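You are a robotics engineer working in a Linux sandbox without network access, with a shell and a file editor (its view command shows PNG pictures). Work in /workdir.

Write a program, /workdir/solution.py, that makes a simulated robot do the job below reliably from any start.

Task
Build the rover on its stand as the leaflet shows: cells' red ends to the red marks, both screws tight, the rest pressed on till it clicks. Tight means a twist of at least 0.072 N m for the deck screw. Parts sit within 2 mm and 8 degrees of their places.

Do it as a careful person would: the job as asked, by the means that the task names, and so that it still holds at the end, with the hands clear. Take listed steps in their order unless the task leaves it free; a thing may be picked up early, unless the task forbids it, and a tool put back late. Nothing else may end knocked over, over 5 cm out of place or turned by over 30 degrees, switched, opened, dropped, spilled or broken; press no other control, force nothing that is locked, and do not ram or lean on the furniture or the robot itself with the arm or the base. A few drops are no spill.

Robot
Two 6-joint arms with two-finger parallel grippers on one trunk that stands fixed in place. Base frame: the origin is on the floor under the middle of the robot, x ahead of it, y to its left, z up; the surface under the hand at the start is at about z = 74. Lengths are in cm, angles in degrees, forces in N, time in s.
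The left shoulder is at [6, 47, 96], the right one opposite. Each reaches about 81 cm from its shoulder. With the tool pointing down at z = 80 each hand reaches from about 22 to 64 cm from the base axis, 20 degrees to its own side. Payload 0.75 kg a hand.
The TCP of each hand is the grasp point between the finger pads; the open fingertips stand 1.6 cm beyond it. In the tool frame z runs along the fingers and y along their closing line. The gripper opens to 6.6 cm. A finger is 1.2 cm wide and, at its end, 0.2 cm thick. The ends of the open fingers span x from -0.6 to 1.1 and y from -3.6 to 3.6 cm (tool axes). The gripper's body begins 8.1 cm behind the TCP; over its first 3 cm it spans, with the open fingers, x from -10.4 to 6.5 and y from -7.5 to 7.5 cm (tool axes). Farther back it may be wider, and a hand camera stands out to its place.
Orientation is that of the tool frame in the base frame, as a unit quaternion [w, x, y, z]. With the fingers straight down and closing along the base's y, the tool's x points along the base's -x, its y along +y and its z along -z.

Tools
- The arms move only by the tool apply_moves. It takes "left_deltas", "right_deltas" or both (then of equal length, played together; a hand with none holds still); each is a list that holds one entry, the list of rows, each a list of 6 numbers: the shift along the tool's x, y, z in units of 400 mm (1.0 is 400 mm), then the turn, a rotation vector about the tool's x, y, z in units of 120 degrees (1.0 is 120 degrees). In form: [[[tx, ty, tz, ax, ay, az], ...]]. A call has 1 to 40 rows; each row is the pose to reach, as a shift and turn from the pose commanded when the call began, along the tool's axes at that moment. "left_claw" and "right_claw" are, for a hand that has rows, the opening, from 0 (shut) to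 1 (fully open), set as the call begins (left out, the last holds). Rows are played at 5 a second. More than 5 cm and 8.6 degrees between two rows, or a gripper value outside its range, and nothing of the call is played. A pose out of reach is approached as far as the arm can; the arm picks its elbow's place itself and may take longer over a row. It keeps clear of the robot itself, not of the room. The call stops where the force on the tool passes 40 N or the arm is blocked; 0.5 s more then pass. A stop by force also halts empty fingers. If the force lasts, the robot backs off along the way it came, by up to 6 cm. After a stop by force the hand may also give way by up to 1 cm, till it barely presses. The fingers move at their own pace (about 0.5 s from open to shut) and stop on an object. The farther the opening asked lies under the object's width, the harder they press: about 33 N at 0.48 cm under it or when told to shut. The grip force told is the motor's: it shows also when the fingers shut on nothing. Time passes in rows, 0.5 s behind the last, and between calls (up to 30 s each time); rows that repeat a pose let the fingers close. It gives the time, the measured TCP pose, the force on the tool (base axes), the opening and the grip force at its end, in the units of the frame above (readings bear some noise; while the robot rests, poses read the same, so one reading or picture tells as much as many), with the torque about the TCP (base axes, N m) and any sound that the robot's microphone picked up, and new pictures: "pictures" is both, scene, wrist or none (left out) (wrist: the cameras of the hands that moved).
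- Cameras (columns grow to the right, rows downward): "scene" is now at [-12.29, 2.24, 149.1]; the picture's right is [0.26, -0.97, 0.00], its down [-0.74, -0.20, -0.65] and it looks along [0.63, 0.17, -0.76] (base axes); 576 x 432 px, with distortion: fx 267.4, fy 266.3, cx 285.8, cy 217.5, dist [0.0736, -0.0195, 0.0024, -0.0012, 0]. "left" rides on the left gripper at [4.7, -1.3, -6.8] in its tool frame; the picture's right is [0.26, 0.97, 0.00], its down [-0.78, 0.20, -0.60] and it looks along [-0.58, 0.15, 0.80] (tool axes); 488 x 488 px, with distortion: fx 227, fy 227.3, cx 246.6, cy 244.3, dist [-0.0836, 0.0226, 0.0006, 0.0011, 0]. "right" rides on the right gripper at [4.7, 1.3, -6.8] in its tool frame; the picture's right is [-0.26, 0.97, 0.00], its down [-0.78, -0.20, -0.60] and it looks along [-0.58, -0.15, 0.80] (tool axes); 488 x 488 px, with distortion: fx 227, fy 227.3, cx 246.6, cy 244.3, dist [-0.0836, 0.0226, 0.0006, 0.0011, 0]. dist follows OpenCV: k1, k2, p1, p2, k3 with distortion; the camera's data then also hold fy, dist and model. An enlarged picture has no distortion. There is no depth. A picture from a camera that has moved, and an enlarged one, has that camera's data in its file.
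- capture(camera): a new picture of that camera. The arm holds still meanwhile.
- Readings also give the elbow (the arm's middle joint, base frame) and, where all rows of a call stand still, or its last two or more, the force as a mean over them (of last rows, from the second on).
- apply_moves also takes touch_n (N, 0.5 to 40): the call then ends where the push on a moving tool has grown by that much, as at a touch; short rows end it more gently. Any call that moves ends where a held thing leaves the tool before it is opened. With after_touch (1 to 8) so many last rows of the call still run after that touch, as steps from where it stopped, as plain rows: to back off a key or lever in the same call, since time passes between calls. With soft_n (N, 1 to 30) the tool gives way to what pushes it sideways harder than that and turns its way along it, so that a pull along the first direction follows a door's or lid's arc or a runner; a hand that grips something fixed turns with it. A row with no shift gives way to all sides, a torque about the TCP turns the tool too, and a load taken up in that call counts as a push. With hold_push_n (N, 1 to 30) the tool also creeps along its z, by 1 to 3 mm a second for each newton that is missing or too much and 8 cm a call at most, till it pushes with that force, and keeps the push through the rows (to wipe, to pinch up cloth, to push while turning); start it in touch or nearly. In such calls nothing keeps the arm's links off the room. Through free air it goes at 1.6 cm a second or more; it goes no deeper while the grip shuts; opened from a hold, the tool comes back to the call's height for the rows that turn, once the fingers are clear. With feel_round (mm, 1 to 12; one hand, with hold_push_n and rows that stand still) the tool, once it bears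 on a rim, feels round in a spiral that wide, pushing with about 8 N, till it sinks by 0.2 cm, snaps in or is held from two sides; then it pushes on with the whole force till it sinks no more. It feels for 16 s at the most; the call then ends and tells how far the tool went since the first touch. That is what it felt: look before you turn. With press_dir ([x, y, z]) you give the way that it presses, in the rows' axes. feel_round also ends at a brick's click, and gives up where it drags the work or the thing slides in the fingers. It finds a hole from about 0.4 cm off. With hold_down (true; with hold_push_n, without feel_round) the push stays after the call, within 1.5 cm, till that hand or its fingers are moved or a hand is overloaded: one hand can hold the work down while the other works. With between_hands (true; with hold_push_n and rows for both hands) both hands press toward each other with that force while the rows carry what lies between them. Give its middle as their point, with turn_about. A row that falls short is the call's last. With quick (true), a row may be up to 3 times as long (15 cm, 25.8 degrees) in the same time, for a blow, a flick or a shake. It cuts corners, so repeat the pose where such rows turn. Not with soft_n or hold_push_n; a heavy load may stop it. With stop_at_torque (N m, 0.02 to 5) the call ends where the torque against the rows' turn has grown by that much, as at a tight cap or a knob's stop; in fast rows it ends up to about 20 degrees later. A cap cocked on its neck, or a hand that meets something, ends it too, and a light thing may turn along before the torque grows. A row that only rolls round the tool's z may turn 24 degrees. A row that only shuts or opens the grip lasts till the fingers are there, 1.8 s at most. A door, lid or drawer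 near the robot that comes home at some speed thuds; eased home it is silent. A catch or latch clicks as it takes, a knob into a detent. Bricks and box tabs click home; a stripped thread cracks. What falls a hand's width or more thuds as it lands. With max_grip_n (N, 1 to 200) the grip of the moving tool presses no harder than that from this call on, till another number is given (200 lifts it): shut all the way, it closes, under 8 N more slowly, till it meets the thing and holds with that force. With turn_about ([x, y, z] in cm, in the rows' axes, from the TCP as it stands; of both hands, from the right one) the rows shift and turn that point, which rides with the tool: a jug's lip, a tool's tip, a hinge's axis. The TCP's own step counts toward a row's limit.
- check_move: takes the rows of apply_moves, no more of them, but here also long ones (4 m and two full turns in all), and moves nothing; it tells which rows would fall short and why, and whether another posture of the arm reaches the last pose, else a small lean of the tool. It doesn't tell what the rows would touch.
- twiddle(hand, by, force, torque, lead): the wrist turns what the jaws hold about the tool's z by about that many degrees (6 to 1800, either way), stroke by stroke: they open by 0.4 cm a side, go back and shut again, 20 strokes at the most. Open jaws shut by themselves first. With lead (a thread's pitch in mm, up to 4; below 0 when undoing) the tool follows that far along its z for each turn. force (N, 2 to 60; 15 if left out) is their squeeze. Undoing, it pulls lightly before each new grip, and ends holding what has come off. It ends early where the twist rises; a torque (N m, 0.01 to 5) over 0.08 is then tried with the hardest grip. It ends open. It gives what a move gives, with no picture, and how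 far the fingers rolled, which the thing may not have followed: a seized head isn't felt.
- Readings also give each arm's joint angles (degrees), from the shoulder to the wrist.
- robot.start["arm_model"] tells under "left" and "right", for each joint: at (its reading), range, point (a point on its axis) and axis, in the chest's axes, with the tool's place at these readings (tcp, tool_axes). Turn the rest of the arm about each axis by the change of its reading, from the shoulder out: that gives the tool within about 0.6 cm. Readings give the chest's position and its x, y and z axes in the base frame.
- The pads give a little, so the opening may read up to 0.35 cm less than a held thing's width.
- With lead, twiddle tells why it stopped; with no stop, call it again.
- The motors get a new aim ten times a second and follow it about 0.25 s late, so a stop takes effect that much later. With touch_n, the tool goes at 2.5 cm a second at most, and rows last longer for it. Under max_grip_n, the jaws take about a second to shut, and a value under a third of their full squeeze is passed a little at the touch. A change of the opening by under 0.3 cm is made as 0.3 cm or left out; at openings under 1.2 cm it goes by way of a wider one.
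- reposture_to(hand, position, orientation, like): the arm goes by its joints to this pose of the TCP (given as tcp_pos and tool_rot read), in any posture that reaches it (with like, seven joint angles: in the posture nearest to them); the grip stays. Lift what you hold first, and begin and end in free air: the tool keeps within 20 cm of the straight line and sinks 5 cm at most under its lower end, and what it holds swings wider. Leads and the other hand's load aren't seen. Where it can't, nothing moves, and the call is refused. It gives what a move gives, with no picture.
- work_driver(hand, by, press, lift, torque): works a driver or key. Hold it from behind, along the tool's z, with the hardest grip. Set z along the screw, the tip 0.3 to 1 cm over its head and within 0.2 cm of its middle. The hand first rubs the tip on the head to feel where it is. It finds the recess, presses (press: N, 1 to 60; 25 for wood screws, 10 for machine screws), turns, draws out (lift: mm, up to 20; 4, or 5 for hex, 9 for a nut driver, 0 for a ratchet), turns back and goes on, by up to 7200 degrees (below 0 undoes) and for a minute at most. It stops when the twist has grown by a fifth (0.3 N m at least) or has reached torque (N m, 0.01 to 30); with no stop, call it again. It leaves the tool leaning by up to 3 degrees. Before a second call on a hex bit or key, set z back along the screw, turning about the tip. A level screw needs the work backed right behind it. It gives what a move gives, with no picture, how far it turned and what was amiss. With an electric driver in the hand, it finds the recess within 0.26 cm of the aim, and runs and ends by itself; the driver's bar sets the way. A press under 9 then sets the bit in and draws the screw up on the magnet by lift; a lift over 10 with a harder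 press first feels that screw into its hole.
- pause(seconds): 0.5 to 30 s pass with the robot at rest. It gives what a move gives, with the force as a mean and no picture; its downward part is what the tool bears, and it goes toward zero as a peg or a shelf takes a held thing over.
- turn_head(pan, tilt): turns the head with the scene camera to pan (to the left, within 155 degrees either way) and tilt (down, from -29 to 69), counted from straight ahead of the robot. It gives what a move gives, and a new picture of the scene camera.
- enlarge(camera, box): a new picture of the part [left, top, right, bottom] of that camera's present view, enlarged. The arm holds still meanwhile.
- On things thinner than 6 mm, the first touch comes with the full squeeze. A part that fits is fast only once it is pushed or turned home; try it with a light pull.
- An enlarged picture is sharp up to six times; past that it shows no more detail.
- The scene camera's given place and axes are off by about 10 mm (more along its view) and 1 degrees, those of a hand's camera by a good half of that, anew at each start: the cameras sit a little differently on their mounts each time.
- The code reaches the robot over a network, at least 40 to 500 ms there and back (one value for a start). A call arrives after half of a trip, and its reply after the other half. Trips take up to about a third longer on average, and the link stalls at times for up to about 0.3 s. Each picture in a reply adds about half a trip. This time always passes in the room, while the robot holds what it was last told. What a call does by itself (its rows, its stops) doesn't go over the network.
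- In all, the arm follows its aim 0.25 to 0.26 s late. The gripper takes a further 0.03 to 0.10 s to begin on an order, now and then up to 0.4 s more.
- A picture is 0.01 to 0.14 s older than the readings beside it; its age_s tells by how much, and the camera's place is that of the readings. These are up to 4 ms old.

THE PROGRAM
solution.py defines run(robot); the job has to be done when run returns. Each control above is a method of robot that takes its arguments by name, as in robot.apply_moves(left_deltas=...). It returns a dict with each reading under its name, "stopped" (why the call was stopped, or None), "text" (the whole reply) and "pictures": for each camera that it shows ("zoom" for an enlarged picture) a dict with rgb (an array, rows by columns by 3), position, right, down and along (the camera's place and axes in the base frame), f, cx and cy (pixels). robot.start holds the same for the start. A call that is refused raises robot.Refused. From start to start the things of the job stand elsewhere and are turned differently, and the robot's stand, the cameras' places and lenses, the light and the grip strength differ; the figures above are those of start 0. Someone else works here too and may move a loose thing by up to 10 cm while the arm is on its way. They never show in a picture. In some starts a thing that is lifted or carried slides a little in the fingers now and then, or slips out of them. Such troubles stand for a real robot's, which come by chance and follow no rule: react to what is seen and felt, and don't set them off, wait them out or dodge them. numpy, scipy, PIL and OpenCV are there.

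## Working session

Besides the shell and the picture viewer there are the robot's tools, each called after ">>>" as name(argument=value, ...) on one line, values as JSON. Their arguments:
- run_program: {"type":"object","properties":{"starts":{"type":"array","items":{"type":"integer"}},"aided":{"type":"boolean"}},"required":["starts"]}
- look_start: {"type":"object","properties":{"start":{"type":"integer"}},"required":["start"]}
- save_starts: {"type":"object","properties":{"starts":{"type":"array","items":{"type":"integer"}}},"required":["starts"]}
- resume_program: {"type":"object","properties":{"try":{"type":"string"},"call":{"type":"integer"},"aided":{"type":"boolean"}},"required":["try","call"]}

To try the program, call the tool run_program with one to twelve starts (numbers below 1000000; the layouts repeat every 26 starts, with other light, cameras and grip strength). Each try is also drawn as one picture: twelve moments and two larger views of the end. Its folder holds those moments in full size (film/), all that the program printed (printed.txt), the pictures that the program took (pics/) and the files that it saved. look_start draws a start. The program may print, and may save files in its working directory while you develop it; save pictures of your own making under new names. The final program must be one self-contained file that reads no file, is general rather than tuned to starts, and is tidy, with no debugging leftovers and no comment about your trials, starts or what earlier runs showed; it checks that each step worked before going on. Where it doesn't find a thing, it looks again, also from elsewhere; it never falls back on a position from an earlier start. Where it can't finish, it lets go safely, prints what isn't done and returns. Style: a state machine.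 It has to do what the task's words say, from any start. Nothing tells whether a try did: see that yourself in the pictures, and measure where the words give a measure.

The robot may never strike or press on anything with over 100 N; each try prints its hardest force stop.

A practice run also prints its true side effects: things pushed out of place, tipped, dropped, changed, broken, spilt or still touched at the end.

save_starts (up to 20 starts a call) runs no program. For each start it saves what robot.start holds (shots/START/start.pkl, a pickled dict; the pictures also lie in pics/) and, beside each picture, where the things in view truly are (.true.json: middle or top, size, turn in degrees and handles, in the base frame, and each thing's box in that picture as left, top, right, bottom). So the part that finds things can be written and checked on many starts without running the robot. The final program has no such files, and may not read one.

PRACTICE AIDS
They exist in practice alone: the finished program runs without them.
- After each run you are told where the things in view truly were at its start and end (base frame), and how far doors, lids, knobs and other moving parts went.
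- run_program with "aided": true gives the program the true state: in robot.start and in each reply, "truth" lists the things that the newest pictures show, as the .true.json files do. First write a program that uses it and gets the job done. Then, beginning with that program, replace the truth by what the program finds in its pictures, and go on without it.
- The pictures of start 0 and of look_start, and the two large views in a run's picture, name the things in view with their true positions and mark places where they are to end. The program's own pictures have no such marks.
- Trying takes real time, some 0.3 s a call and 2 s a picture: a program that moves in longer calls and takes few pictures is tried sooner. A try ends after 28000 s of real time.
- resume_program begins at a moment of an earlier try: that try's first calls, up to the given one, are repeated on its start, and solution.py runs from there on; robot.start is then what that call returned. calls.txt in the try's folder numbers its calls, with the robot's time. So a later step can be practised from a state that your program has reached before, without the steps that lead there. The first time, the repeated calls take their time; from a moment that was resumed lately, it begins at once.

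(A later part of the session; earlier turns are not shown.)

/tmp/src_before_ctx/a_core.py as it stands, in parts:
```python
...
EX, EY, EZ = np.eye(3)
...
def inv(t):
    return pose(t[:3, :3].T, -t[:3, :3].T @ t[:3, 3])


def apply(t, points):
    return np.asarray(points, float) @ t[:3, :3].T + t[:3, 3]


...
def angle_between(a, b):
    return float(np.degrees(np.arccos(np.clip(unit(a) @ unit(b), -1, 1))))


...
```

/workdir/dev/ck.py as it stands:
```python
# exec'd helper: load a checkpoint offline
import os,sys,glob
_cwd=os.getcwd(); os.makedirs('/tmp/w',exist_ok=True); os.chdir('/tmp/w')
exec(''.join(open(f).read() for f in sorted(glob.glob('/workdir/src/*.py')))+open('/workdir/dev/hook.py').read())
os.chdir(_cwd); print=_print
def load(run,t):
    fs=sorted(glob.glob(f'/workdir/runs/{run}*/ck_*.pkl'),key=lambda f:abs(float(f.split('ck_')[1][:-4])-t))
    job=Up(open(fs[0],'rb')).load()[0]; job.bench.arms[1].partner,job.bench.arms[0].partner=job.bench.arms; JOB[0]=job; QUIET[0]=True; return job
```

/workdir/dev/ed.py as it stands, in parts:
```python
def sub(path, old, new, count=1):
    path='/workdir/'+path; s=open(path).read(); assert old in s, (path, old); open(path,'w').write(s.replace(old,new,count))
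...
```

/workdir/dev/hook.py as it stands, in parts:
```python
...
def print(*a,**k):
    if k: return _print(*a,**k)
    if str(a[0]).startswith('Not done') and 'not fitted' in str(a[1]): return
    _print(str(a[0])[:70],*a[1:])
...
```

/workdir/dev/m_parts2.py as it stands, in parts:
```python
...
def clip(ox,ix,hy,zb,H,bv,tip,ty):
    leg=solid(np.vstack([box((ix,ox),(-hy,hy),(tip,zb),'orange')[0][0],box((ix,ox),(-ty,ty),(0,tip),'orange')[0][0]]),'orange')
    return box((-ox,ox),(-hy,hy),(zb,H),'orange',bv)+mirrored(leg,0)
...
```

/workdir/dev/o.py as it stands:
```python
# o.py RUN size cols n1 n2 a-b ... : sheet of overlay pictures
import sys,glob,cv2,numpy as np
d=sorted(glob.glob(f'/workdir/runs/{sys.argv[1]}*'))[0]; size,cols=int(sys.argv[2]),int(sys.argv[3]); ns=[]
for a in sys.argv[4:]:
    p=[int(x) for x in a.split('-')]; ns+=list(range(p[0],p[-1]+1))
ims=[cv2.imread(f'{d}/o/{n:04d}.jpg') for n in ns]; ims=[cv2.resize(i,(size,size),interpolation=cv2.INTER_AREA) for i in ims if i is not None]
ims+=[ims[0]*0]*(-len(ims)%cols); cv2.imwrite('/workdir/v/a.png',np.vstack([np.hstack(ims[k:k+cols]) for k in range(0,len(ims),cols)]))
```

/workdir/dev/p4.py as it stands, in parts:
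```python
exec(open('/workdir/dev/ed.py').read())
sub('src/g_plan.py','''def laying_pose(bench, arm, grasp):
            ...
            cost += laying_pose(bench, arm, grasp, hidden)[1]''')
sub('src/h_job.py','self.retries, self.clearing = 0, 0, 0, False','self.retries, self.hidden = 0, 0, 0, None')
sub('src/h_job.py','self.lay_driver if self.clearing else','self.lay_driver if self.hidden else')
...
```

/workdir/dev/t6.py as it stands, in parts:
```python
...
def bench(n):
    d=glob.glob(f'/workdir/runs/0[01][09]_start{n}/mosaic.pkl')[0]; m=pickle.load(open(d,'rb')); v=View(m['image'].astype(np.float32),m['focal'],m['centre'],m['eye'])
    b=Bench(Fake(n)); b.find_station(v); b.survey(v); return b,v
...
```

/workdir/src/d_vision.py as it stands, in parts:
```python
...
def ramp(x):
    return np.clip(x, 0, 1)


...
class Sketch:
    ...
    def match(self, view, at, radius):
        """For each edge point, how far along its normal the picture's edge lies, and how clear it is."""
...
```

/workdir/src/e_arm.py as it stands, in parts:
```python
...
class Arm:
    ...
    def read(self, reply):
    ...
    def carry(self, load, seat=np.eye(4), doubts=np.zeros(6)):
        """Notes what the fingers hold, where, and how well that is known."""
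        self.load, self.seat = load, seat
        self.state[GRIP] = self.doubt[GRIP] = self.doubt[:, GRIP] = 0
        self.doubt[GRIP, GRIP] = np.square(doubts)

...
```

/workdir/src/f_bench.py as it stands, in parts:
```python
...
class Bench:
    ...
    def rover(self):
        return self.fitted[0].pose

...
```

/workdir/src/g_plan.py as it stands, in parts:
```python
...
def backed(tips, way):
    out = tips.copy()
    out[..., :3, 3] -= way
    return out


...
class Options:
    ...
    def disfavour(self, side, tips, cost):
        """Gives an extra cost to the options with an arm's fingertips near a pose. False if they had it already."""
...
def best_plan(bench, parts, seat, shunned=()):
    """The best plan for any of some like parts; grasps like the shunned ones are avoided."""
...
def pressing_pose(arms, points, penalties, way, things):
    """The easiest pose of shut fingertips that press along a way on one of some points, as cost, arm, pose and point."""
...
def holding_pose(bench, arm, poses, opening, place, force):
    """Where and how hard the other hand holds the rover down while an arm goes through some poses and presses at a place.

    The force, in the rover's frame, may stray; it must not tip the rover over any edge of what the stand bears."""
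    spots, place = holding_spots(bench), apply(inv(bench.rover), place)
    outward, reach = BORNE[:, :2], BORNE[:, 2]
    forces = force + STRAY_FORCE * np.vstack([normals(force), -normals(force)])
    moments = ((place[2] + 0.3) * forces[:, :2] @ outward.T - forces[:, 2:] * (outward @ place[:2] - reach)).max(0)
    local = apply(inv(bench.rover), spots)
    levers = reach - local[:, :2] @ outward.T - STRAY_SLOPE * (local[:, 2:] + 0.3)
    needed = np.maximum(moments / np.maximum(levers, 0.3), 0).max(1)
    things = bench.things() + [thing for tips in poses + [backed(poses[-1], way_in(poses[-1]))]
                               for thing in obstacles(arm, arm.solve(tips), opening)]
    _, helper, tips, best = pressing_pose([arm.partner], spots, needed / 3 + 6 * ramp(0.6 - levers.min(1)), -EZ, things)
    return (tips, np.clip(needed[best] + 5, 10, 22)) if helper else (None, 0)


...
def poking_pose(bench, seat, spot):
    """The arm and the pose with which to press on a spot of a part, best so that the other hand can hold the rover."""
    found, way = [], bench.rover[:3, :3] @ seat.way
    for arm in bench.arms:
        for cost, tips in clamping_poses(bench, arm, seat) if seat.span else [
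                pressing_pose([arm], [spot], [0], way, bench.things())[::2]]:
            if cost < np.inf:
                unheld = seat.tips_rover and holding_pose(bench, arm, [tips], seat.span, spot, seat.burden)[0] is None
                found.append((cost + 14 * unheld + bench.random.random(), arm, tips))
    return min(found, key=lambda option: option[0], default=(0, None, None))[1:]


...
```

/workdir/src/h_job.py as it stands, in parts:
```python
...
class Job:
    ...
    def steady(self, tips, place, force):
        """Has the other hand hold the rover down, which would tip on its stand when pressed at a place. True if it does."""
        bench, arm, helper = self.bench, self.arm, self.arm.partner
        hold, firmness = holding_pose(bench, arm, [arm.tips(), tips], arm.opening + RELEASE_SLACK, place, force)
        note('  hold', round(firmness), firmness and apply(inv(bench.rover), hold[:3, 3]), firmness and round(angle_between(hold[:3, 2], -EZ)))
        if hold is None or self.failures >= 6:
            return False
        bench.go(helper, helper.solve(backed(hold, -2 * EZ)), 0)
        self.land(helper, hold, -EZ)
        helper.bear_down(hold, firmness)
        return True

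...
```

```bash
cd /workdir && grep -v "CK call" runs/069_start120/notes.txt | awk '/^check t2855/,0' | cut -c1-170 | grep -v "n25\|n45" | head -40; python3 dev/o.py 069_start120 400 4 268-271 273 280 285 307; sed -n 1,73p src/g_plan.py
```

```text
check t2855 w1635 wheel
   #375 built 0.47 sh0.09 [ 0.01  0.5   0.2  -0.18  0.26  1.71] n7 r0.7 0.3s
   #377 wheel 0.23 sh0.93 [-0.18 -0.23 -0.63  6.61 -0.56  1.42] n1 r0.7 0.1s
  check (np.float64(0.23), array([ 0.24, -0.19, -0.56,  0.54,  6.61,  1.42]))
   #378 built 0.72 sh0.12 [-0.08  0.11  0.19 -1.54  0.05  0.48] n7 r0.8 0.4s
   #379 built 0.79 sh0.12 [-0.07  0.14  0.13 -1.85 -0.02  0.43] n9 r0.8 0.9s
   #381 built 0.74 sh0.58 [-0.04  0.1   0.12 -2.08 -0.17  0.34] n7 r0.8 0.4s
   #382 built 0.83 sh0.57 [-0.04  0.1   0.13 -2.12 -0.19  0.33] n9 r0.8 0.7s
  !! Trouble('the rover sits askew on its stand')
recover t2859 w1643 wheel
reseat t2865 w1643 wheel
  drag [0.07 0.38 0.09] [0.02 0.44 0.  ] [-0.09  1.    0.  ] [-3.88 -2.62  0.28] [ 0.07 -0.03  0.13  0.2  -2.12  0.33]
   #383 built 0.73 sh0.65 [-0.17  0.54  0.2  -1.91 -0.09  0.07] n7 r0.9 0.4s
   #384 built 0.80 sh0.64 [-0.17  0.54  0.2  -1.93 -0.09  0.07] n9 r0.8 0.7s
  !! Trouble('the rover sits askew on its stand')
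recover t2893 w1659 wheel
choose t2900 w1661 wheel
finish t2900 w1661 wheel


# ---------------------------------------------------------------- planning how to handle a part

class Seat:
    """Where a part belongs on the rover, and how it gets there: along a way, of which the stroke lies in the fit.

    It is pressed at a spot of its frame, or poked at some; with a span, the fingers open that far and grip it there anew.
    If the fit leaves no room for the fingers, the part drops the last bit."""

    def __init__(self, kind, t, stroke, spot, way=-EZ, lean=(0, 0, 0), drop=0.0, pokes=None, span=0):
        self.kind, self.pose, self.stroke, self.way, self.thrust = kind, t, stroke, way, way + lean
        self.goal, self.spot, self.pokes = shift(*-drop * way) @ t, np.array(spot, float), pokes or [spot]
        self.span = span
        self.clicks = kind not in ("motor", "cell", "deck", "screw")
        self.tips_rover = kind in ("motor", "clip", "bumper", "deck", "screw", "antenna", "wheel")
        self.burden = self.thrust * (19 if self.clicks else 8)  # N

    def rocks(self, force):
        """Turns that help the part home. One that is pressed from the side is not rocked in a way that lifts its mate."""
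        sizes = abs(self.pose[:3, :3]) @ (SHAPES[self.kind].high - SHAPES[self.kind].low)
        return [sign * axis * np.clip(14 / abs(sizes @ np.cross(axis, self.way)), 1.3, force / 4.5)
                for axis in ((EX, EY) if self.way[2] else (EZ,)) for sign in (-1, 1)]


SEATS = [Seat("motor", shift(3.6, 3.975, 1.125), 0.8, (0, 0.2, 1.125)),
         Seat("motor", shift(-3.6, 3.975, 1.125) @ spin(0, 180, 0), 0.8, (0, 0.2, -1.125)),
         *[Seat("clip", shift(3.6 * side, 2.2, 0), 2.3, (0, 0, 2.7), lean=(0, -0.1, 0), pokes=[(0, 0, 2.7), (0.5 * side, 0, 2.7)])
           for side in (1, -1)],
         Seat("cell", shift(0, -1.0, 0.925) @ spin(0, 0, 180), 0.4, (0, 0, 0.925), drop=0.45),
         Seat("cell", shift(0, -4.1, 0.925), 0.4, (0, 0, 0.925), drop=0.45),
         Seat("bumper", shift(0, -6.4, 0), 0.95, (0, -0.6, 0.6), lean=(0, 0.15, 0), span=1.4),
         Seat("deck", shift(0, 0, DECK_TOP), 0.85, (0, 0.5, 0)),
         *[Seat("screw", shift(x, y, DECK_TOP + SCREW_RISE), 0.8, (0, 0, 0.41)) for x, y in SCREW_HOLES],
         Seat("controller", shift(0, 0.9, DECK_TOP), 0.6, (0, 0, 1.14), lean=(0, -0.05, 0)),
         Seat("shield", shift(0, 0.6, DECK_TOP + 1.0), 0.6, (0, 0, 1.8), lean=(0, -0.05, 0)),
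         Seat("sonar", shift(0, -4.89, DECK_TOP), 0.7, (0, 0.14, 3.1), lean=(0, 0.15, 0)),
         Seat("antenna", shift(0, 5.09, DECK_TOP), 0.8, (0, 0, 6.0)),
         Seat("red dome", shift(2, -3.1, DECK_TOP), 0.7, (0, 0, 2.0)),
         Seat("green dome", shift(-2, -3.1, DECK_TOP), 0.7, (0, 0, 2.0)),
         *[Seat("wheel", spin(0, 90 - 90 * side, 0) @ shift(5.66, 6.0, 1.11 * side), 0.95, (1.85, 0, 0), -side * EX,
                (0, 0, -0.25)) for side in (1, -1)]]

# Spots of parts, in their frames, on which a hand can hold the rover down.
HOLDS = {"chassis": [(x, y, 0) for x in (-4.35, 4.35) for y in (-3.7, -2.5, -0.8, 0.3)],
         "deck": [(x, y, 0) for x, y in ((-0.7, -2.5), (0.7, -2.5), (0, -2.9), (-1.6, -1.7), (1.6, -1.7), (0, -0.2))],
         "shield": [(0, -0.35, 1.8)]}

# For each kind: the middle of a grip, the line on which the fingers close, the width there, and how poor a grip it is.
DOME_GRIPS = [((0, 0, 1.1), EX, 1.3, 0), ((0, 0, 1.0), EZ, 2.05, 3)]
GRIPS = {
    "motor": [((0, y, z), EX, 1.87, abs(y - 0.1)) for y in (0.1, 0.8, -1.6) for z in (0.35, -0.35)]
    + [((0, 0.1, 0), EZ, 2.25, 0.5)],
    "clip": [((0, 0, 1.9), EX, 3.4, 0), ((0, 0, 2.45), EY, 1.2, 0.3)] + [((x, 0, 1.35), EZ, 2.7, 1.5) for x in (-1.5, 1.5)],
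    "cell": [((x, 0, 0), EY, 1.85, 0.5 * abs(x)) for x in (0, -1, 1, -2.2, 2.2)],
    "bumper": [((x, -1.27, 1.2), EY, 0.625, 1) for x in (-0.17, 0.17, -2.4, 2.4)]
    + [((x, -0.44, 0.7), EY, 2.28, 0) for x in (-4.2, 4.2)] + [((x, 0.1, 0.7), EX, 1.4, 0.7) for x in (-4.2, 4.2)],
    "deck": [((0, y, -0.3), EX, 5.79, 0.5 * abs(y - 0.3)) for y in (0.3, -1.2, 1.8, -3.5, 4.1)],
    "screw": [((0, 0, 0.2), EX, 0.9, 0), ((0, 0, -0.43), EZ, 1.68, 2.5)],
    "controller": [((0, y, 0.65), EX, 3.8, 0.6 * abs(y)) for y in (0, -1.5, 1.5)] + [((0, 0, 0.65), EY, 5.6, 0.7)],
    "shield": [((0, 0, 0.75), EX, 3.4, 0), ((0, 0, 1.1), EY, 3.6, 0.3)],
    "sonar": [((0, 0, 0.6), EX, 2.78, 0), ((0, 0.13, 1.9), EX, 4.5, 0.4), ((0, 0.13, 1.55), EZ, 3.1, 1.5)],
    "red dome": DOME_GRIPS, "green dome": DOME_GRIPS,
    "antenna": [((0, 0, 1.1), EX, 1.57, 0), ((0, 0, 2.7), EX, 0.55, 3)],
    "wheel": [((0.85, 0, 0), EY, 5.2, 0), ((0.9, 0, 1.3), EX, 1.8, 1.0)]}
BITES = ((0, 0.25, 0), (0, 0.55, 0.2), (0, 0.02, 0.8), (0.25, 0.2, 0.5), (-0.25, 0.2, 0.5))  # sideways, deep, how poor
ROLLING = ("cell", "antenna", "red dome", "green dome")  # these shoot out of a shallow bite
SIGHT = unit((-4.4, 0, 8.5))  # from a hand's camera to its fingertips, in their frame
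PICK_SLACK, RELEASE_SLACK, HELD_GIVE, APPROACH = 1.1, 0.5, 0.12, 4.0
RELAY_COST, AWKWARD, STRAY_FORCE, STRAY_SLOPE = 5.0, 9.0, 3.5, 0.25
DRIVER_WIDTH, DRIVER_LIFT, DRIVER_WEIGHT = 4.2, 7.5, 3.0
```

View /workdir/v/a.png

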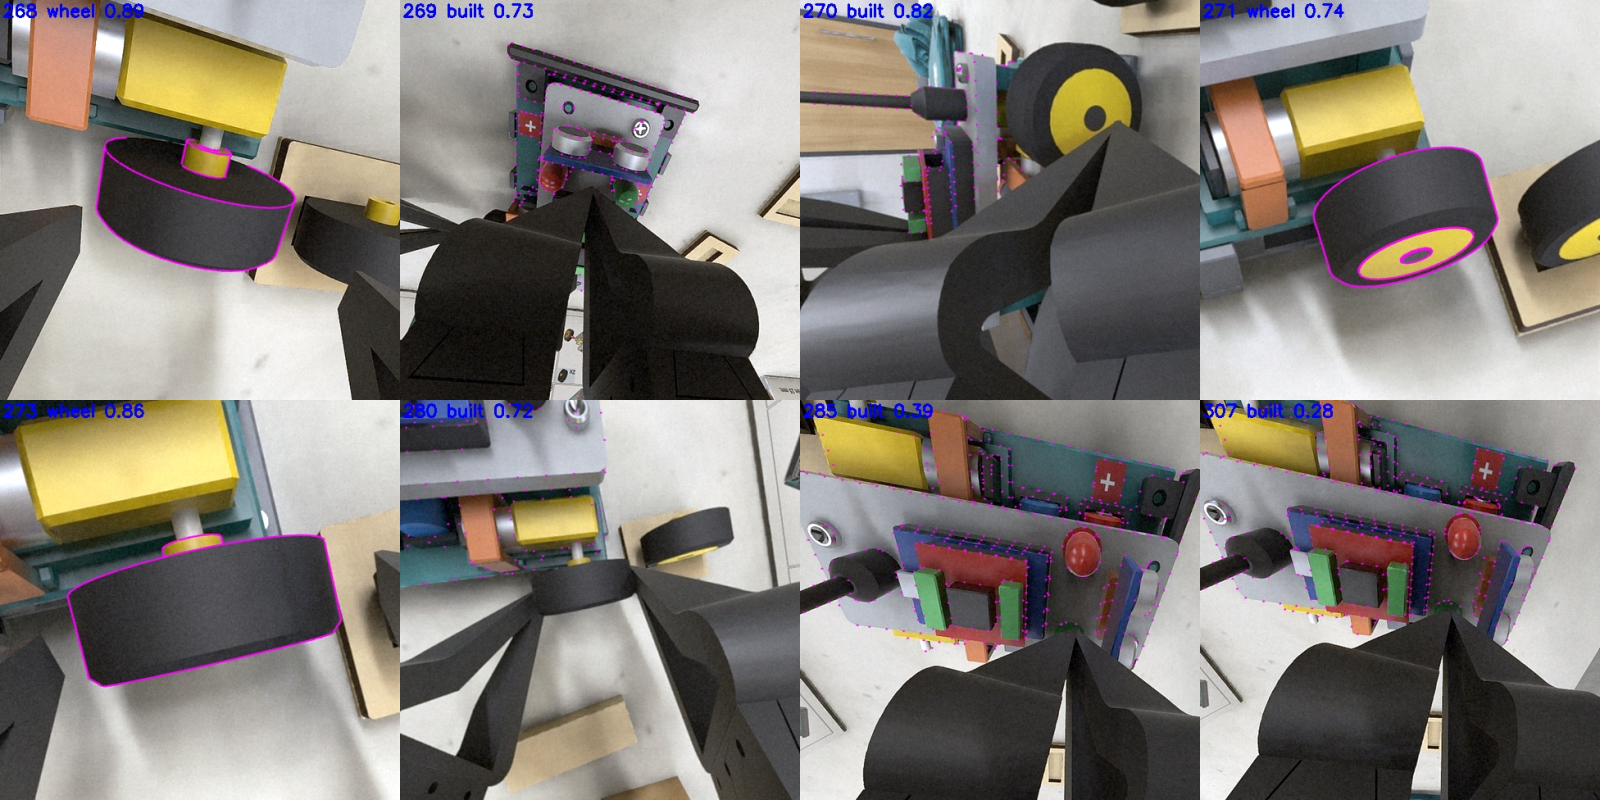

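```bash
cd /workdir && grep -v "CK call" runs/069_start104/notes.txt | awk '/^reseat/,/^carry/' | cut -c1-150 | head -20; grep -v "CK call" runs/069_start120/notes.txt | awk '/^insert t2569/,/^carry/' | cut -c1-120;  python3 dev/o.py 069_start104 530 3 183 194 195; sed -n 269,341p src/g_plan.py; sed -n 446,456p src/g_plan.py; grep -n "^BORNE" -B2 -A3 src/*.py
```

```text
reseat t1320 w853 screw
  drag [ 0.91 -1.39 -3.17] [ 1.5  -0.07  0.  ] [ 1.   -0.02  0.  ] [ 3.89 -1.88  0.94] [-0.07 -1.13  0.51 -9.36  0.32 -0.32]
  drag [ 0.9  -1.37 -3.12] [ 1.5  -0.07  0.  ] [ 1.   -0.02  0.  ] [ 3.89 -1.88  0.94] [-0.07 -1.13  0.51 -9.36  0.32 -0.32]
  drag [ 0.91 -1.36 -3.12] [ 1.5  -0.07  0.  ] [ 1.   -0.02  0.  ] [ 3.89 -1.88  0.94] [-0.07 -1.13  0.51 -9.36  0.32 -0.32]
  drag [ 0.93 -1.35 -3.14] [ 1.5  -0.07  0.  ] [ 1.   -0.02  0.  ] [ 3.89 -1.88  0.94] [-0.07 -1.13  0.51 -9.36  0.32 -0.32]
   #195 built 0.13 sh0.61 [0.04 0.02 0.11 0.09 0.42 0.01] n7 r0.8 0.2s
   #196 built 0.13 sh0.61 [0.04 0.02 0.11 0.09 0.42 0.01] n25 r0.8 0.8s
   #197 built 0.12 sh0.64 [ 0.12  0.21 -0.13 -1.76  3.86  0.56] n9 r0.8 0.4s
   #198 built 0.22 sh0.54 [-1.27  2.98  0.14 -0.12 -0.07 -5.76] n45 r2.4 0.8s
   #199 built 0.11 sh0.60 [-0.02 -0.06  0.22  0.2  -0.49  0.44] n7 r0.8 0.2s
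   #200 built 0.11 sh0.60 [-0.02 -0.06  0.22  0.2  -0.49  0.44] n25 r0.8 0.7s
   #201 built 0.13 sh0.68 [ 0.02 -0.13 -0.53 -0.94  0.01  0.57] n9 r0.8 0.4s
   #202 built 0.22 sh0.54 [-1.24  3.02  0.08 -0.58  0.08 -5.65] n45 r2.4 0.7s
  !! Trouble("the rover can't be made out")
recover t1357 w889 screw
carry t1375 w901 screw
insert t2569 w1426 wheel
   #305 built 0.66 sh0.15 [ 0.04 -0.29  0.43 -1.02 -1.14 -1.21] n7 r0.9 0.4s
   #306 built 0.66 sh0.15 [ 0.04 -0.28  0.43 -1.08 -0.98 -1.17] n25 r0.9 1.2s
  hold 17 [-0.  -2.9  4. ] 0
   #307 built 0.28 sh0.88 [ 0.09 -1.49  0.35 -2.02 -1.53 -5.6 ] n7 r0.8 0.3s
   #308 built 0.27 sh0.88 [ 0.09 -1.49  0.35 -1.98 -1.53 -5.58] n25 r0.8 1.0s
   #309 built 0.16 sh0.88 [ 0.15  0.18 -0.07 -3.7   0.64  0.47] n9 r0.8 0.9s
   #310 built 0.50 sh0.87 [ 0.07 -1.73  0.36  0.85 -1.9  -5.16] n45 r2.4 0.8s
   #311 built 0.34 sh0.88 [ 0.09 -1.47  0.36 -2.03 -1.51 -5.62] n7 r0.8 0.4s
   #312 built 0.34 sh0.87 [ 0.09 -1.47  0.36 -2.03 -1.51 -5.61] n25 r0.8 0.9s
   #313 built 0.14 sh0.88 [ 0.25 -0.19 -0.27  0.29  1.14 -1.79] n9 r0.8 0.9s
   #314 built 0.50 sh0.86 [ 0.07 -1.7   0.41  0.71 -1.98 -6.68] n45 r2.4 0.8s
  !! Trouble("the rover can't be made out")
recover t2583 w1446 wheel
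carry t2601 w1455 wheel
class Plan:
    """The next move with a part: to its seat if one grasp will do for that, else to a place on the table."""

    def __init__(self, bench, part, seat, relays, shunned):
        self.part, self.cost, grasps = part, np.inf, grasps_of(part.kind)
        holder = next((arm for arm in bench.arms if arm.load is part), None)
        grasps = grasps.with_that_of(holder) if holder else grasps
        self.picks = (holding_options(bench, holder, grasps) if holder
                      else pick_options(bench, part, grasps, shunned, bench.things()))
        penalties = 2 * grasps.costs + 4 * sum(map(grasps.likeness, shunned))
        self.stops = [Options(bench, grasps.around(bench.rover @ seat.goal), grasps.widths + RELEASE_SLACK, penalties,
                              grasps.gives, bench.things([part]), bench.rover[:3, :3] @ seat.way * (seat.stroke + 1.5),
                              RELEASE_SLACK)]
        if relays:
            self.add_stops(bench, grasps)
        for _ in range(300):
            moves = self.cheapest()
            if not moves or (all([options.check(side, grasp, rest) for options, side, grasp, rest in moves])
                             and self.leaves_room(bench, seat, *moves[-1][1:3])):
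                break
        else:
            moves = None
        if moves:
            (_, side, grasp, rest), (stop, *_) = moves[:2]
            self.arm, self.cost = bench.arms[side], self.picks.costs[side, grasp] + rest[grasp]
            self.grasp, self.width = grasps.poses[grasp], grasps.widths[grasp]
            tips, self.opening = self.picks.chosen(side, grasp)
            self.pick = inv(part.pose) @ tips
            self.goal, self.direct = stop.chosen(side, grasp)[0] @ inv(self.grasp), stop is self.stops[0]
        del self.picks, self.stops

    def leaves_room(self, bench, seat, side, grasp):
        """Whether a way of fitting the part stands; one that keeps the other hand from holding the rover gets dearer."""
        stop, (tips, opening) = self.stops[0], self.stops[0].chosen(side, grasp)
        if not seat.tips_rover:
            return True
        hold, _ = holding_pose(bench, bench.arms[side], [backed(tips, stop.lead_in), tips], opening,
                               apply(bench.rover @ seat.pose, seat.spot), seat.burden)
        return hold is not None or not stop.disfavour(side, tips, 14 if seat.clicks else 7)

    def add_stops(self, bench, grasps):
        kind, others = self.part.kind, bench.things([self.part])
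        for place in free_places(bench, self.part, 9):
            for rest, risk in TABLE_RESTS[kind]:
                for t in yawed(kind, [rest], place, 20):
                    room = gaps(others, apply(t, SHAPES[kind].hull)).min()
                    if room > 1:
                        tips = grasps.around(t)
                        tips = tips if upright(kind, t) or kind not in ROUND else tips[::12].copy()
                        self.stops.append(Options(bench, tips, grasps.widths + PICK_SLACK,
                                                  grasps.costs + risk + (3 - room) / 4, grasps.gives, others))

    def cheapest(self):
        """The cheapest chain of pickings and settings down, each as options, arm, grasp and the cost of the rest."""
        costs = np.array([stop.costs for stop in self.stops])
        onward = [np.r_[0, np.full(len(costs) - 1, np.inf)]]
        for _ in range(2 if len(costs) > 1 else 0):
            carried = (costs + onward[-1][:, None, None]).min(0)
            onward.append(np.r_[0, RELAY_COST + (costs[1:] + carried).min((1, 2))])
        moves, source = [], self.picks
        for later in onward[::-1]:
            options = costs + later[:, None, None]
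            total = source.costs + options.min(0)
            if total.min() == np.inf:
                return None
            side, grasp = np.unravel_index(total.argmin(), total.shape)
            stop = self.stops[options[:, side, grasp].argmin()]
            moves += [(source, side, grasp, options.min(0)[side]), (stop, side, grasp, source.costs[side])]
            if stop is self.stops[0]:
                return moves
            source = stop


def best_plan(bench, parts, seat, shunned=()):
    """The best plan for any of some like parts; grasps like the shunned ones are avoided."""
    best = min((Plan(bench, part, seat, False, shunned) for part in parts), key=lambda plan: plan.cost)
    if best.cost > RELAY_COST + 3:
        best = min([best] + [Plan(bench, part, seat, True, shunned) for part in parts], key=lambda plan: plan.cost)
    for part in parts:
        if best.cost == np.inf:
            holder = next((arm for arm in bench.arms if arm.load is part), None)
            best = Shift(bench, part, holder) if holder else shift_plan(bench, part)
    return best

src/c_shapes.py-6-
src/c_shapes.py-7-TABLE_TOP, PLATE_HEIGHT, DECK_TOP = 74.0, 2.8, 4.0
src/c_shapes.py:8:BORNE = np.array([(0, -1, 4.5), (0, 1, 1.3), (1, 0, 5.4), (-1, 0, 5.4)])  # the edges within which the stand bears the chassis
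src/c_shapes.py-9-SCREW_HOLES, SCREW_RISE = ((-1.8, -6.2), (1.1, 6.7)), 0.47  # how far a screw stands out before it is driven
src/c_shapes.py-10-
src/c_shapes.py-11-
```

View /workdir/v/a.png

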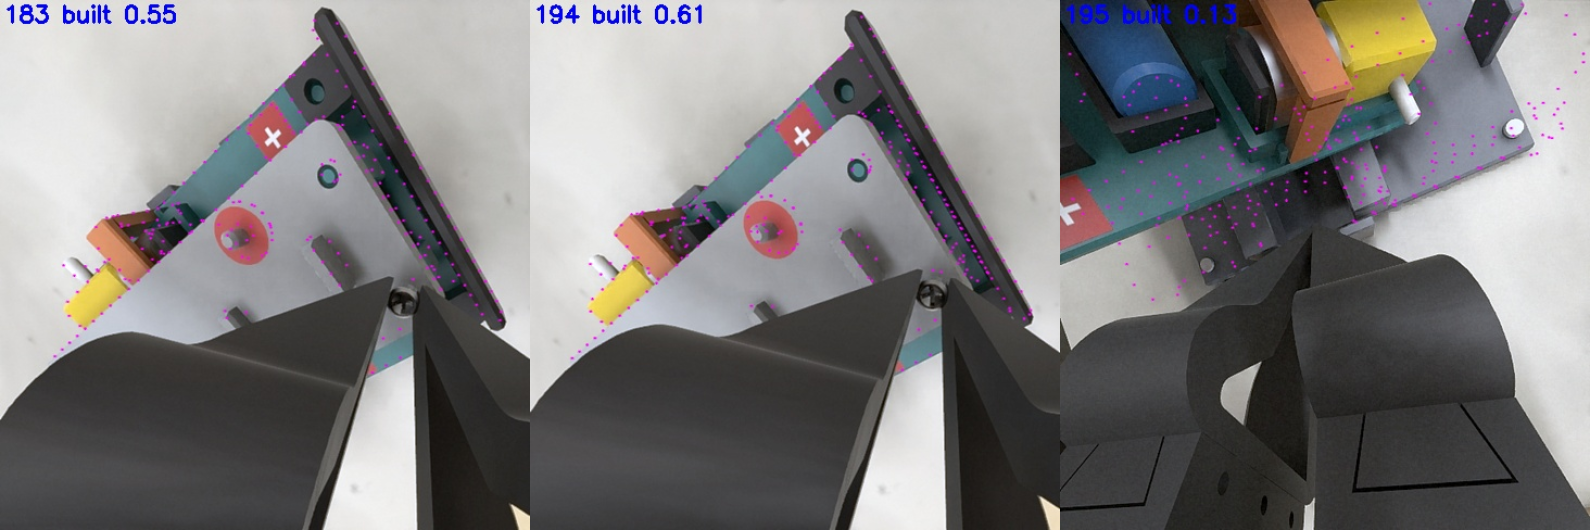

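```bash
cd /workdir && for d in runs/0[56]*; do [ -f $d/notes.txt ] || continue; awk -v d=$(basename $d) '/^poke/{k=$4" "$5; n++; p=1; r=""; next} p&&/^ P /{r=r" "$2 ($NF=="snap"?"*":""); next} p&&/^  hold/{r=r" h"$2; next} p&&/^  !!/{r=r" FAIL"} p&&/^[a-z]/{print d,k,r; p=0}' $d/notes.txt; done | sed 's/_start/ /' | awk '{k=$3; c[k]++; if(/FAIL/){f[k]++; print} else if (k=="wheel") print} END{for(k in c)print k,c[k],f[k]}' | cut -c1-130; grep -l "reseat" runs/0[56]*/notes.txt; grep -h "left the tool" -B12 runs/0[56]*/notes.txt | awk '/^[a-z]/{s=$1" "$4} /!!.*left the tool/{print s}' | sort | uniq -c
```

```text
068 82 bumper   h19 FAIL
068 82 bumper   h19 FAIL
069 120 wheel   h17 8 13 16 FAIL
clip 1 
wheel 1 1
bumper 30 2
green 1 
runs/052_start13/notes.txt
runs/067_start56/notes.txt
runs/067_start70/notes.txt
runs/068_start128/notes.txt
runs/068_start90/notes.txt
runs/069_start104/notes.txt
runs/069_start120/notes.txt
      1 carry screw
      1 carry shield
      1 insert motor
      1 insert screw
      3 pick cell
      4 pick deck
      1 pick wheel
      1 set_down bumper
      1 set_down wheel
```

```bash
cd /workdir && grep -v "CK call" runs/069_start118/notes.txt | grep -B16 -A14 '!!' | grep -v "n25" | cut -c1-150 | head -110
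```

```text
   #64 built 0.91 sh0.30 [ 0.05  0.01  0.02  0.05 -0.    0.14] n7 r0.8 0.2s
  hold 11 [-4.03 -3.64  0.38] 50
   #65 built 0.84 sh0.87 [ 0.03  0.03 -0.02  0.14 -0.07  0.06] n7 r0.7 0.6s
   #66 built 0.81 sh0.15 [ 0.03 -0.    0.   -0.15 -0.12 -0.27] n7 r0.7 0.3s
 R aim [0 0 0]: m [  8 -10  87] 0.1 F [4 6 0] g 1.78 31.0  #66
 R 0.35: m [-5  7 63] 0.1 F [ -9 -14   4] g 1.78 30.3  #66
 R stir0.07: m [-6 -5 41] 0.6 F [ -7 -11   5] g 1.78 30.4  #66
 R 0.35: m [-6  2 55] 0.2 F [ 8 11 -5] g 1.78 30.2  #66
 R 0: m [ 0  4 -1] 0.2 F [-2 -5  7] g 1.78 30.7  #66
check t345 w206 motor
   #67 built 0.78 sh0.21 [-0.02 -0.   -0.08 -0.09 -0.36  0.16] n7 r0.7 0.3s
   #68 motor 0.78 sh0.63 [ 0.01  0.02 -0.03 -0.4   0.73 -0.25] n1 r0.7 0.1s
  check (np.float64(0.78), array([-0.02,  0.01, -0.04, -0.73, -0.41, -0.25]))
choose t355 w211 motor
pick t355 w212 motor left cost 0.2 direct True motor tilt 10>10 w1.87 at [46. 13. 75.]
   #69 motor 0.04 sh1.00 [-0.72  0.5  -0.02 -0.03  0.58 -0.45] n1 r0.8 0.2s
  !! Trouble('the motor is not where it was')
recover t371 w217 motor
choose t372 w218 motor
   #71 motor 0.30 sh1.00 [  1.26  -1.57  -0.04  66.06 -76.32  61.48] n72 r2.5 0.6s
hunt t375 w220 motor
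   #72 motor 0.74 sh0.97 [ -1.58  -0.31   0.16  -4.     3.06 -98.4 ] n96 r2.9 0.5s
   #74 motor 0.75 sh1.00 [  0.18   1.4   -0.2   -0.62   3.26 -98.1 ] n72 r2.5 0.5s
choose t381 w224 motor
pick t381 w236 motor left cost 8.1 direct True motor tilt 20>20 w1.87 at [51. 12. 75.]
   #75 motor 0.74 sh1.00 [0.11 0.02 0.03 0.19 0.15 0.33] n1 r0.8 0.1s
   #76 motor 0.72 sh0.97 [-0.03 -0.    0.03 -0.07  0.21  0.02] n1 r0.8 0.1s
carry t412 w246 motor
   #77 motor 0.77 sh0.89 [-0.06  0.01  0.03  0.08  0.15  0.08] n7 r0.9 0.2s
--
carry t784 w485 cell
   #107 cell 0.84 sh0.81 [-0.15 -0.02 -0.14  0.95 -1.93 -0.13] n7 r0.9 0.1s
   #108 cell 0.92 sh0.81 [ 0.01 -0.16  0.11  0.99 -1.02  0.04] n7 r0.9 0.1s
insert t802 w493 cell
   #109 built 0.83 sh0.63 [ 0.05 -0.02  0.05 -0.07  0.2  -0.38] n7 r0.7 0.3s
   #110 built 0.78 sh0.32 [-0.02  0.01 -0.02  0.18  0.09  0.09] n7 r0.7 0.3s
 R aim [0 0 0]: m [-9 -1 35] 0.1 F [ 6 -6  2] g 1.7 33.2  #110
 R 0: m [11 14 33] 0.4 F [ 3 -2  2] g 1.7 32.8  #110
 R stir0.07: m [-14  -6  21] 0.4 F [-12  12   0] g 1.7 33.4  #110
check t830 w504 cell
   #111 built 0.85 sh0.46 [ 0.02  0.09 -0.02 -0.01  0.31  0.11] n7 r0.7 0.3s
   #112 cell 0.88 sh1.00 [-0.02 -0.11  0.29 -8.29  1.8   1.07] n1 r0.7 0.1s
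  check (np.float64(0.88), array([-0.11,  0.01,  0.29,  1.68,  8.31,  1.07]))
   #113 built 0.83 sh0.63 [ 0.01 -0.04  0.03 -0.12 -0.01 -0.09] n7 r0.7 0.4s
   #114 cell 0.87 sh0.97 [ 0.02 -0.11  0.31 -8.33 -1.26  0.88] n1 r0.7 0.1s
  check (np.float64(0.87), array([-0.11, -0.02,  0.31, -1.39,  8.31,  0.88]))
  !! Trouble('the cell is not in its place')
recover t833 w506 cell
choose t835 w506 cell
   #115 cell 0.96 sh0.96 [-0.   -0.14  0.32 -8.55 -1.51  0.81] n1 r2.5 0.1s
pick t837 w508 cell left cost 1.7 direct True cell tilt 9>0 w1.85 at [47.  3. 78.]
   #116 cell 0.95 sh1.00 [-0.03  0.04 -0.05  0.96  4.88 -0.1 ] n1 r0.8 0.1s
   #117 cell 0.98 sh1.00 [ 0.   -0.    0.03  0.4  -3.94  0.51] n1 r0.8 0.1s
carry t854 w514 cell
   #118 cell 0.91 sh0.83 [-0.01  0.03  0.03 -0.4  -1.14  0.13] n7 r0.9 0.2s
   #119 cell 0.91 sh0.82 [-0.   -0.    0.   -0.11 -0.32  0.03] n7 r0.9 0.2s
insert t857 w517 cell
   #120 built 0.83 sh0.61 [-0.08  0.03  0.03  0.05  0.14  0.41] n7 r0.7 0.4s
   #121 built 0.76 sh0.31 [-0.   -0.02  0.02  0.17 -0.17  0.03] n7 r0.7 0.4s
 R aim [0 0 0]: m [ 6  5 77] 0.3 F [-5  8 -4] g 1.7 33.2  #121
 R 0: m [ -4 -24  -4] 0.2 F [ 3 -4  3] g 1.7 32.5  #121
--
   #300 red dome 0.92 sh1.00 [ 0.01 -0.   -0.02  0.07 -1.01 -0.23] n1 r0.8 0.0s
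carry t2214 w1317 red dome
   #301 red dome 0.81 sh0.66 [-0.03 -0.01 -0.01  0.2  -1.02  0.54] n7 r0.9 0.1s
   #302 red dome 0.94 sh0.64 [ 0.03 -0.04  0.07  0.6   0.86 -0.44] n7 r0.9 0.1s
insert t2225 w1324 red dome
   #303 built 0.85 sh0.38 [-0.02 -0.1   0.02  0.02  0.13 -0.04] n7 r0.7 0.3s
   #304 built 0.83 sh0.18 [ 0.01  0.    0.03 -0.04 -0.11  0.03] n7 r0.7 0.4s
 R aim [0 0 0]: m [ 9 -5 67] 0.6 F [-5 -4  3] g 1.18 33.2  #304
 R 0.25: m [-3  0 34] 0.2 F [-6 -6  3] g 1.18 32.9  #304
 R 0: m [-1 -3 12] 0.6 F [8 4 8] g 1.18 32.8  #304
   > 967 apply_moves heard: snap
 R 8: m [-2 -3 12] 0.6 F [ 7  6 10] g 1.18 33.0 snap #304
choose t2248 w1338 green dome
pick t2248 w1340 green dome right cost 15.8 direct False green dome tilt 25>12 w1.3 at [53. -5. 75.]
   #305 green dome 0.88 sh1.00 [-0.02  0.01  0.06 -0.66  0.88  0.32] n1 r0.8 0.0s
   #306 green dome 0.89 sh1.00 [-0.03  0.01 -0.04 -0.12  0.45  0.23] n1 r0.8 0.0s
  !! Trouble("the grip on the green dome is 0.0 cm wide, which doesn't fit")
recover t2273 w1347 green dome
choose t2277 w1348 green dome
   #308 green dome 0.47 sh1.00 [ 0.43  0.04 -0.29  2.67 -0.2  -4.09] n1 r2.5 0.1s
pick t2280 w1352 green dome right cost 16.7 direct False green dome tilt 25>12 w1.3 at [53. -5. 75.]
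   #309 green dome 0.86 sh1.00 [-0.01  0.06  0.   -1.11  1.4   0.58] n1 r0.8 0.1s
   #310 green dome 0.87 sh1.00 [ 0.01  0.   -0.05 -0.53  0.8   0.13] n1 r0.8 0.1s
carry t2300 w1359 green dome
   #311 green dome 0.90 sh0.71 [-0.05  0.03  0.    0.75 -1.14  0.43] n7 r0.9 0.1s
set_down t2300 w1359 green dome
   #312 green dome 0.94 sh0.69 [-0.    0.   -0.01 -0.64  0.74  0.04] n7 r0.9 0.1s
  down -0.04
   #314 green dome 0.52 sh1.00 [-0.21  0.18 -0.47  0.03  0.49  3.71] n1 r1.5 0.0s
```

```bash
cd /workdir && sed -n 117,226p src/g_plan.py
```

```text
def way_in(tips):
    """The way on which fingertips come down to their poses: half along the fingers, half from above."""
    return APPROACH * unit(tips[..., :3, 2] - EZ)


def backed(tips, way):
    out = tips.copy()
    out[..., :3, 3] -= way
    return out


def over_table(tips, opening):
    """How high the lowest corner of the fingertips is over the table."""
    return tips[..., 2, 3] - 0.5 * abs(tips[..., 2, 0]) - (opening / 2 + 0.15) * abs(tips[..., 2, 1]) - TABLE_TOP


def shortfall(room, wanted, weight):
    return np.where(room < 0, np.inf, weight * ramp(1 - room / wanted) ** 2)


def hand_costs(arm, tips, openings, things, lead_in, gives=0.03, slack=0.0):
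    """How awkward it is for an arm to work at poses (..., 4, 4) of its fingertips; infinite where it can't.

    The hand comes and goes on its usual way, and also on a lead-in, with the fingers closer by the slack."""
    shape, tips = tips.shape[:-2], tips.reshape(-1, 4, 4)
    openings, gives = (np.broadcast_to(values, shape).ravel() for values in (openings, gives))
    if len(tips) > 5000:
        halves = zip(*(np.array_split(values, 2) for values in (tips, openings, gives)))
        return np.concatenate([hand_costs(arm, t, wide, things, lead_in, give, slack) for t, wide, give in halves]).reshape(shape)
    costs = np.full(len(tips), np.inf)
    lowest = over_table(tips, openings) + gives
    body = (tips[:, 2, :3] @ HAND_SPHERES[:, :3].T - HAND_SPHERES[:, 3]).min(1) + tips[:, 2, 3] - TABLE_TOP
    live = np.nonzero((lowest > 0) & (body > 0))[0]
    ways = [way_in(tips[live]), np.broadcast_to(lead_in, (len(live), 3))]
    joints = arm.solve(np.array([tips[live]] + [backed(tips[live], way) for way in ways]))
    margin = joint_margin(joints).min(0)
    found = (shortfall(margin, 12, 3) + shortfall(margin, 4, 8) + shortfall(lowest[live], 0.2, 1.5)
             + shortfall(body[live] - 0.4, 1.7, 4) + 0.6 * (1 + tips[live, 2, 2])
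             + 4 * ramp((0.8 - tips[live, 2, :3] @ unit(arm.mount[:3, 3])) / 0.5) ** 2)
    if things:
        some = np.nonzero(found < np.inf)[0]
        room = np.inf
        for way, closer in zip(ways, (0, slack)):
            centres, radii = arm.spheres(joints[0, some], openings[live[some]] - closer, False)
            for share in (0, 0.2, 0.5, 1):
                room = np.minimum(room, gaps(things, centres - way[some, None] * share, radii))
        found[some] += (shortfall(room[:, radii == 0].min(1) + gives[live[some]], 0.4, 5)
                        + shortfall(room[:, radii > 0].min(1) - 0.2, 1.9, 7))
    costs[live] = found
    return costs.reshape(shape)


def easiest(arms, tips, openings, penalties, things, lead_in=-2.5 * EZ, more=lambda tips: 0):
    """Of many poses of the fingertips the least awkward one for any of some arms, as cost, arm and index.

    Things and more costs are taken into account only for those that come into question."""
    best, (openings, penalties) = (np.inf, None, None), np.broadcast_arrays(openings, penalties, tips[:, 0, 0])[:2]
    for arm in arms:
        costs = hand_costs(arm, tips, openings, (), lead_in) + penalties
        for some in np.array_split(np.argsort(costs), len(costs) // 300 + 1):
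            if costs[some[0]] >= best[0]:
                break
            found = hand_costs(arm, tips[some], openings[some], things, lead_in) + penalties[some] + more(tips[some])
            if found.min() < best[0]:
                best = found.min(), arm, some[found.argmin()]
    return best


class Options:
    """For each arm and grasp, the cheapest of some variants of a pose of the fingertips.

    Obstacles are taken into account only for those that come into question."""

    def __init__(self, bench, tips, openings, penalties, gives, things, lead_in=-2.5 * EZ, slack=0.0):
        self.bench, self.tips, self.things, self.lead_in, self.slack = bench, np.float32(tips), things, lead_in, slack
        self.openings, self.penalties, self.gives = (np.broadcast_to(values, tips.shape[:2]) for values in (
            np.minimum(openings, FULL_OPENING), penalties, gives))
        self.all = np.array([hand_costs(arm, tips, self.openings, (), lead_in, gives) for arm in bench.arms]) + penalties
        self.costs, self.checked, self.extra = self.all.min(1), np.zeros(self.all.shape, bool), np.zeros(self.all.shape)

    def check(self, side, grasp, rest):
        """Whether the best variant of a grasp was checked already; if not, the most promising options now are."""
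        if self.checked[side, self.all[side, :, grasp].argmin(), grasp]:
            return True
        promise = np.where(self.checked[side], np.inf, self.all[side] + rest)
        promise[self.all[side, :, grasp].argmin(), grasp] = -1
        order = np.argsort(promise.ravel())[:60]
        some = np.unravel_index(order[promise.ravel()[order] < np.inf], promise.shape)
        self.all[side][some] = self.penalties[some] + self.extra[side][some] + hand_costs(
            self.bench.arms[side], self.tips[some], self.openings[some], self.things, self.lead_in, self.gives[some],
            self.slack)
        self.checked[side][some], self.costs = True, self.all.min(1)
        return False

    def disfavour(self, side, tips, cost):
        """Gives an extra cost to the options with an arm's fingertips near a pose. False if they had it already."""
        alike = np.linalg.norm((self.tips - tips)[..., :3, :] * [1, 1, 1, 0.3], axis=(2, 3)) < 0.6
        more = np.maximum(cost * alike - self.extra[side], 0)
        self.extra[side] += more
        self.all[side] += more
        self.costs = self.all.min(1)
        return more.any()

    def chosen(self, side, grasp):
        variant = self.all[side, :, grasp].argmin()
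        return self.tips[variant, grasp], self.openings[variant, grasp]
```

```bash
cd /workdir && cat > dev/t100.py <<'E'
exec(open('/workdir/dev/ck.py').read())
job=load('069_start120',2208); b=job.bench; seat=job.todo[0]
parts=[p for p in b.loose if p.kind=='wheel']
pl=best_plan(b,parts,seat); arm=pl.arm; print(arm.hand,pl.cost,pl.direct,pl.width)
tips=pl.goal@pl.grasp; way=b.rover[:3,:3]@seat.way; print(inv(b.rover)@tips)
b.loose.remove(pl.part)
for loaded in (0,1):
  if loaded: arm.carry(pl.part,inv(pl.grasp))
  for poses in ([backed(tips,way*2.45),tips],[tips]):
    for op in (5.5,5.7):
        t0=time.time(); h,f=holding_pose(b,arm,poses,op,apply(pl.goal,seat.spot),seat.burden); print(loaded,len(poses),op,f,None if h is None else (apply(inv(b.rover),h[:3,3]),angle_between(h[:3,2],-EZ)),round(time.time()-t0,1))
E
python3 dev/t100.py; grep -h "^  hold 0" -B3 runs/06*/notes.txt | grep "^[a-z]" | awk '{print $1,$4,$5}' | sort | uniq -c;  grep -h "^  hold [1-9]" -B3 runs/06*/notes.txt | grep "^[a-z]" | awk '{print $1,$4,$5}' | sort | uniq -c
```

```text
left 1.3509633478127185 True 5.2
[[-0.98  0.   -0.17  6.47]
 [-0.04  0.97  0.25  6.06]
 [ 0.17  0.26 -0.95  0.87]
 [ 0.    0.    0.    1.  ]]
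0 2 5.5 12.773370397638054 (array([ 4.35, -3.7 ,  0.  ]), 59.99999999999999) 4.3
0 2 5.7 12.773370397638054 (array([ 4.35, -3.7 ,  0.  ]), 59.99999999999999) 4.7
0 1 5.5 12.773370397638054 (array([ 4.6 , -3.32,  0.22]), 59.99999999999999) 3.3
0 1 5.7 12.773370397638054 (array([ 4.6 , -3.32,  0.22]), 59.99999999999999) 3.2
1 2 5.5 12.773370397638054 (array([ 4.35, -3.7 ,  0.  ]), 59.99999999999999) 5.1
1 2 5.7 12.773370397638054 (array([ 4.35, -3.7 ,  0.  ]), 59.99999999999999) 5.1
1 1 5.5 12.773370397638054 (array([ 4.6 , -3.32,  0.22]), 59.99999999999999) 3.1
1 1 5.7 12.773370397638054 (array([ 4.6 , -3.32,  0.22]), 59.99999999999999) 3.4
      1 insert clip 
      1 insert motor 
      1 insert wheel 
     17 insert antenna 
     22 insert bumper 
     49 insert clip 
     22 insert deck 
     56 insert motor 
     50 insert screw 
     32 insert wheel 
     24 poke bumper 
      1 poke clip 
      1 poke wheel 
```

```bash
cd /workdir && python3 - <<'E'
exec(open('/workdir/dev/ed.py').read())
sub('src/g_plan.py','''    _, helper, tips, best = pressing_pose([arm.partner], spots, needed / 3 + 6 * ramp(0.6 - levers.min(1)), -EZ, things)
    return (tips, np.clip(needed[best] + 5, 10, 22)) if helper else (None, 0)''',
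'''    cost, helper, tips, best = pressing_pose([arm.partner], spots, needed / 3 + 6 * ramp(0.6 - levers.min(1)), -EZ, things)
    return cost, tips, np.clip(needed[best] + 5, 10, 22) if helper else 0''')
sub('src/g_plan.py','''    """Where and how hard the other hand holds the rover down while an arm goes through some poses and presses at a place.
''','''    """The cost, pose and force with which the other hand holds the rover while an arm takes some poses and presses at a place.
''')
sub('src/g_plan.py','''        hold, _ = holding_pose(bench, bench.arms[side], [backed(tips, stop.lead_in), tips], opening,
                               apply(bench.rover @ seat.pose, seat.spot), seat.burden)
        return hold is not None or not stop.disfavour(side, tips, 14 if seat.clicks else 7)''',
'''        cost = holding_pose(bench, bench.arms[side], [backed(tips, stop.lead_in), tips], opening,
                            apply(bench.rover @ seat.pose, seat.spot), seat.burden)[0]
        HC.append(round(cost,1))
        return cost < np.inf or not stop.disfavour(side, tips, 14 if seat.clicks else 7)''')
sub('src/g_plan.py','seat.span, spot, seat.burden)[0] is None','seat.span, spot, seat.burden)[1] is None')
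sub('src/h_job.py','hold, firmness = holding_pose(','_, hold, firmness = holding_pose(')
E
cat > dev/t101.py <<'E'
exec(open('/workdir/dev/ck.py').read())
for run in sys.argv[1:]:
  seen=set()
  for l in open(f'/workdir/runs/{run}/notes.txt'):
    m=re.match(r'pick t(\d+) w\d+ (wheel|clip|bumper|antenna) .*direct True',l)
    if not m: continue
    job=load(run,int(m[1])); b=job.bench; seat=job.todo[0]
    if len(job.todo) in seen: continue
    seen.add(len(job.todo)); HC=[]
    parts=[p for p in b.loose if p.kind==seat.kind]
    if not parts: continue
    t0=time.time(); pl=best_plan(b,parts,seat); print(run,seat.kind,len(job.todo),pl.arm.hand,round(pl.cost,1),HC and np.array(HC),round(time.time()-t0),flush=True)
E
(timeout 280 python3 dev/t101.py 069_start120 069_start105 068_start90 > /tmp/a.txt &  timeout 280 python3 dev/t101.py 069_start118 068_start82 068_start96 > /tmp/b.txt; wait); cat /tmp/a.txt /tmp/b.txt
```

```text
069_start120 clip 16 left 0.0 [ inf  inf  inf 16.6] 7
069_start120 clip 15 left 7.9 [6.5] 1
069_start120 bumper 12 left 1.6 [6.7] 1
069_start120 antenna 5 left 6.0 [9.4] 1
069_start120 wheel 2 left 1.4 [25.2  8.2] 8
069_start105 clip 16 right 10.1 [6.8 6.7 6.8] 9
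069_start105 clip 15 left 7.2 [6.2] 6
069_start105 bumper 12 left 1.6 [5.5] 1
069_start105 antenna 5 left 11.6 [9.4 9.4] 5
069_start105 wheel 2 right 0.1 [5.6] 1
069_start105 wheel 1 left 0.5 [5.4] 2
068_start90 clip 16 right 5.4 [inf inf inf  6.] 19
068_start90 clip 15 left 8.8 [6.7 6.7] 6
068_start90 bumper 12 left 1.6 [6.5] 0
068_start90 antenna 5 left 7.5 [9.4] 1
068_start90 wheel 2 right 1.0 [5.6] 3
068_start90 wheel 1 left 0.1 [5.6] 1
069_start118 clip 16 right 5.2 [inf inf inf 6.3] 18
069_start118 clip 15 left 11.0 [6.6 6.6] 5
069_start118 bumper 12 left 2.0 [7.] 1
069_start118 antenna 5 left 7.5 [9.4] 1
069_start118 wheel 2 right 2.5 [5.6] 3
069_start118 wheel 1 left 0.2 [5.6] 0
068_start82 clip 16 left 0.0 [ inf  inf  inf 18.8] 4
068_start82 clip 15 left 5.3 [6.8] 1
068_start82 bumper 12 left 2.3 [inf inf 6.9] 3
068_start82 antenna 5 left 10.3 [9.4 9.4] 3
068_start82 wheel 2 left 6.3 [ inf  inf  inf 16.   5.7] 16
068_start82 wheel 1 left 4.0 [5.7] 0
068_start96 clip 16 left 0.0 [inf inf inf 18.] 4
068_start96 clip 15 left 9.5 [8.4 8.4] 3
068_start96 bumper 12 left 1.8 [ inf 10.1] 2
068_start96 antenna 5 left 5.7 [9.6] 1
068_start96 wheel 2 left 0.4 [9. 9.] 3
068_start96 wheel 1 left 1.4 [5.8] 1
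```

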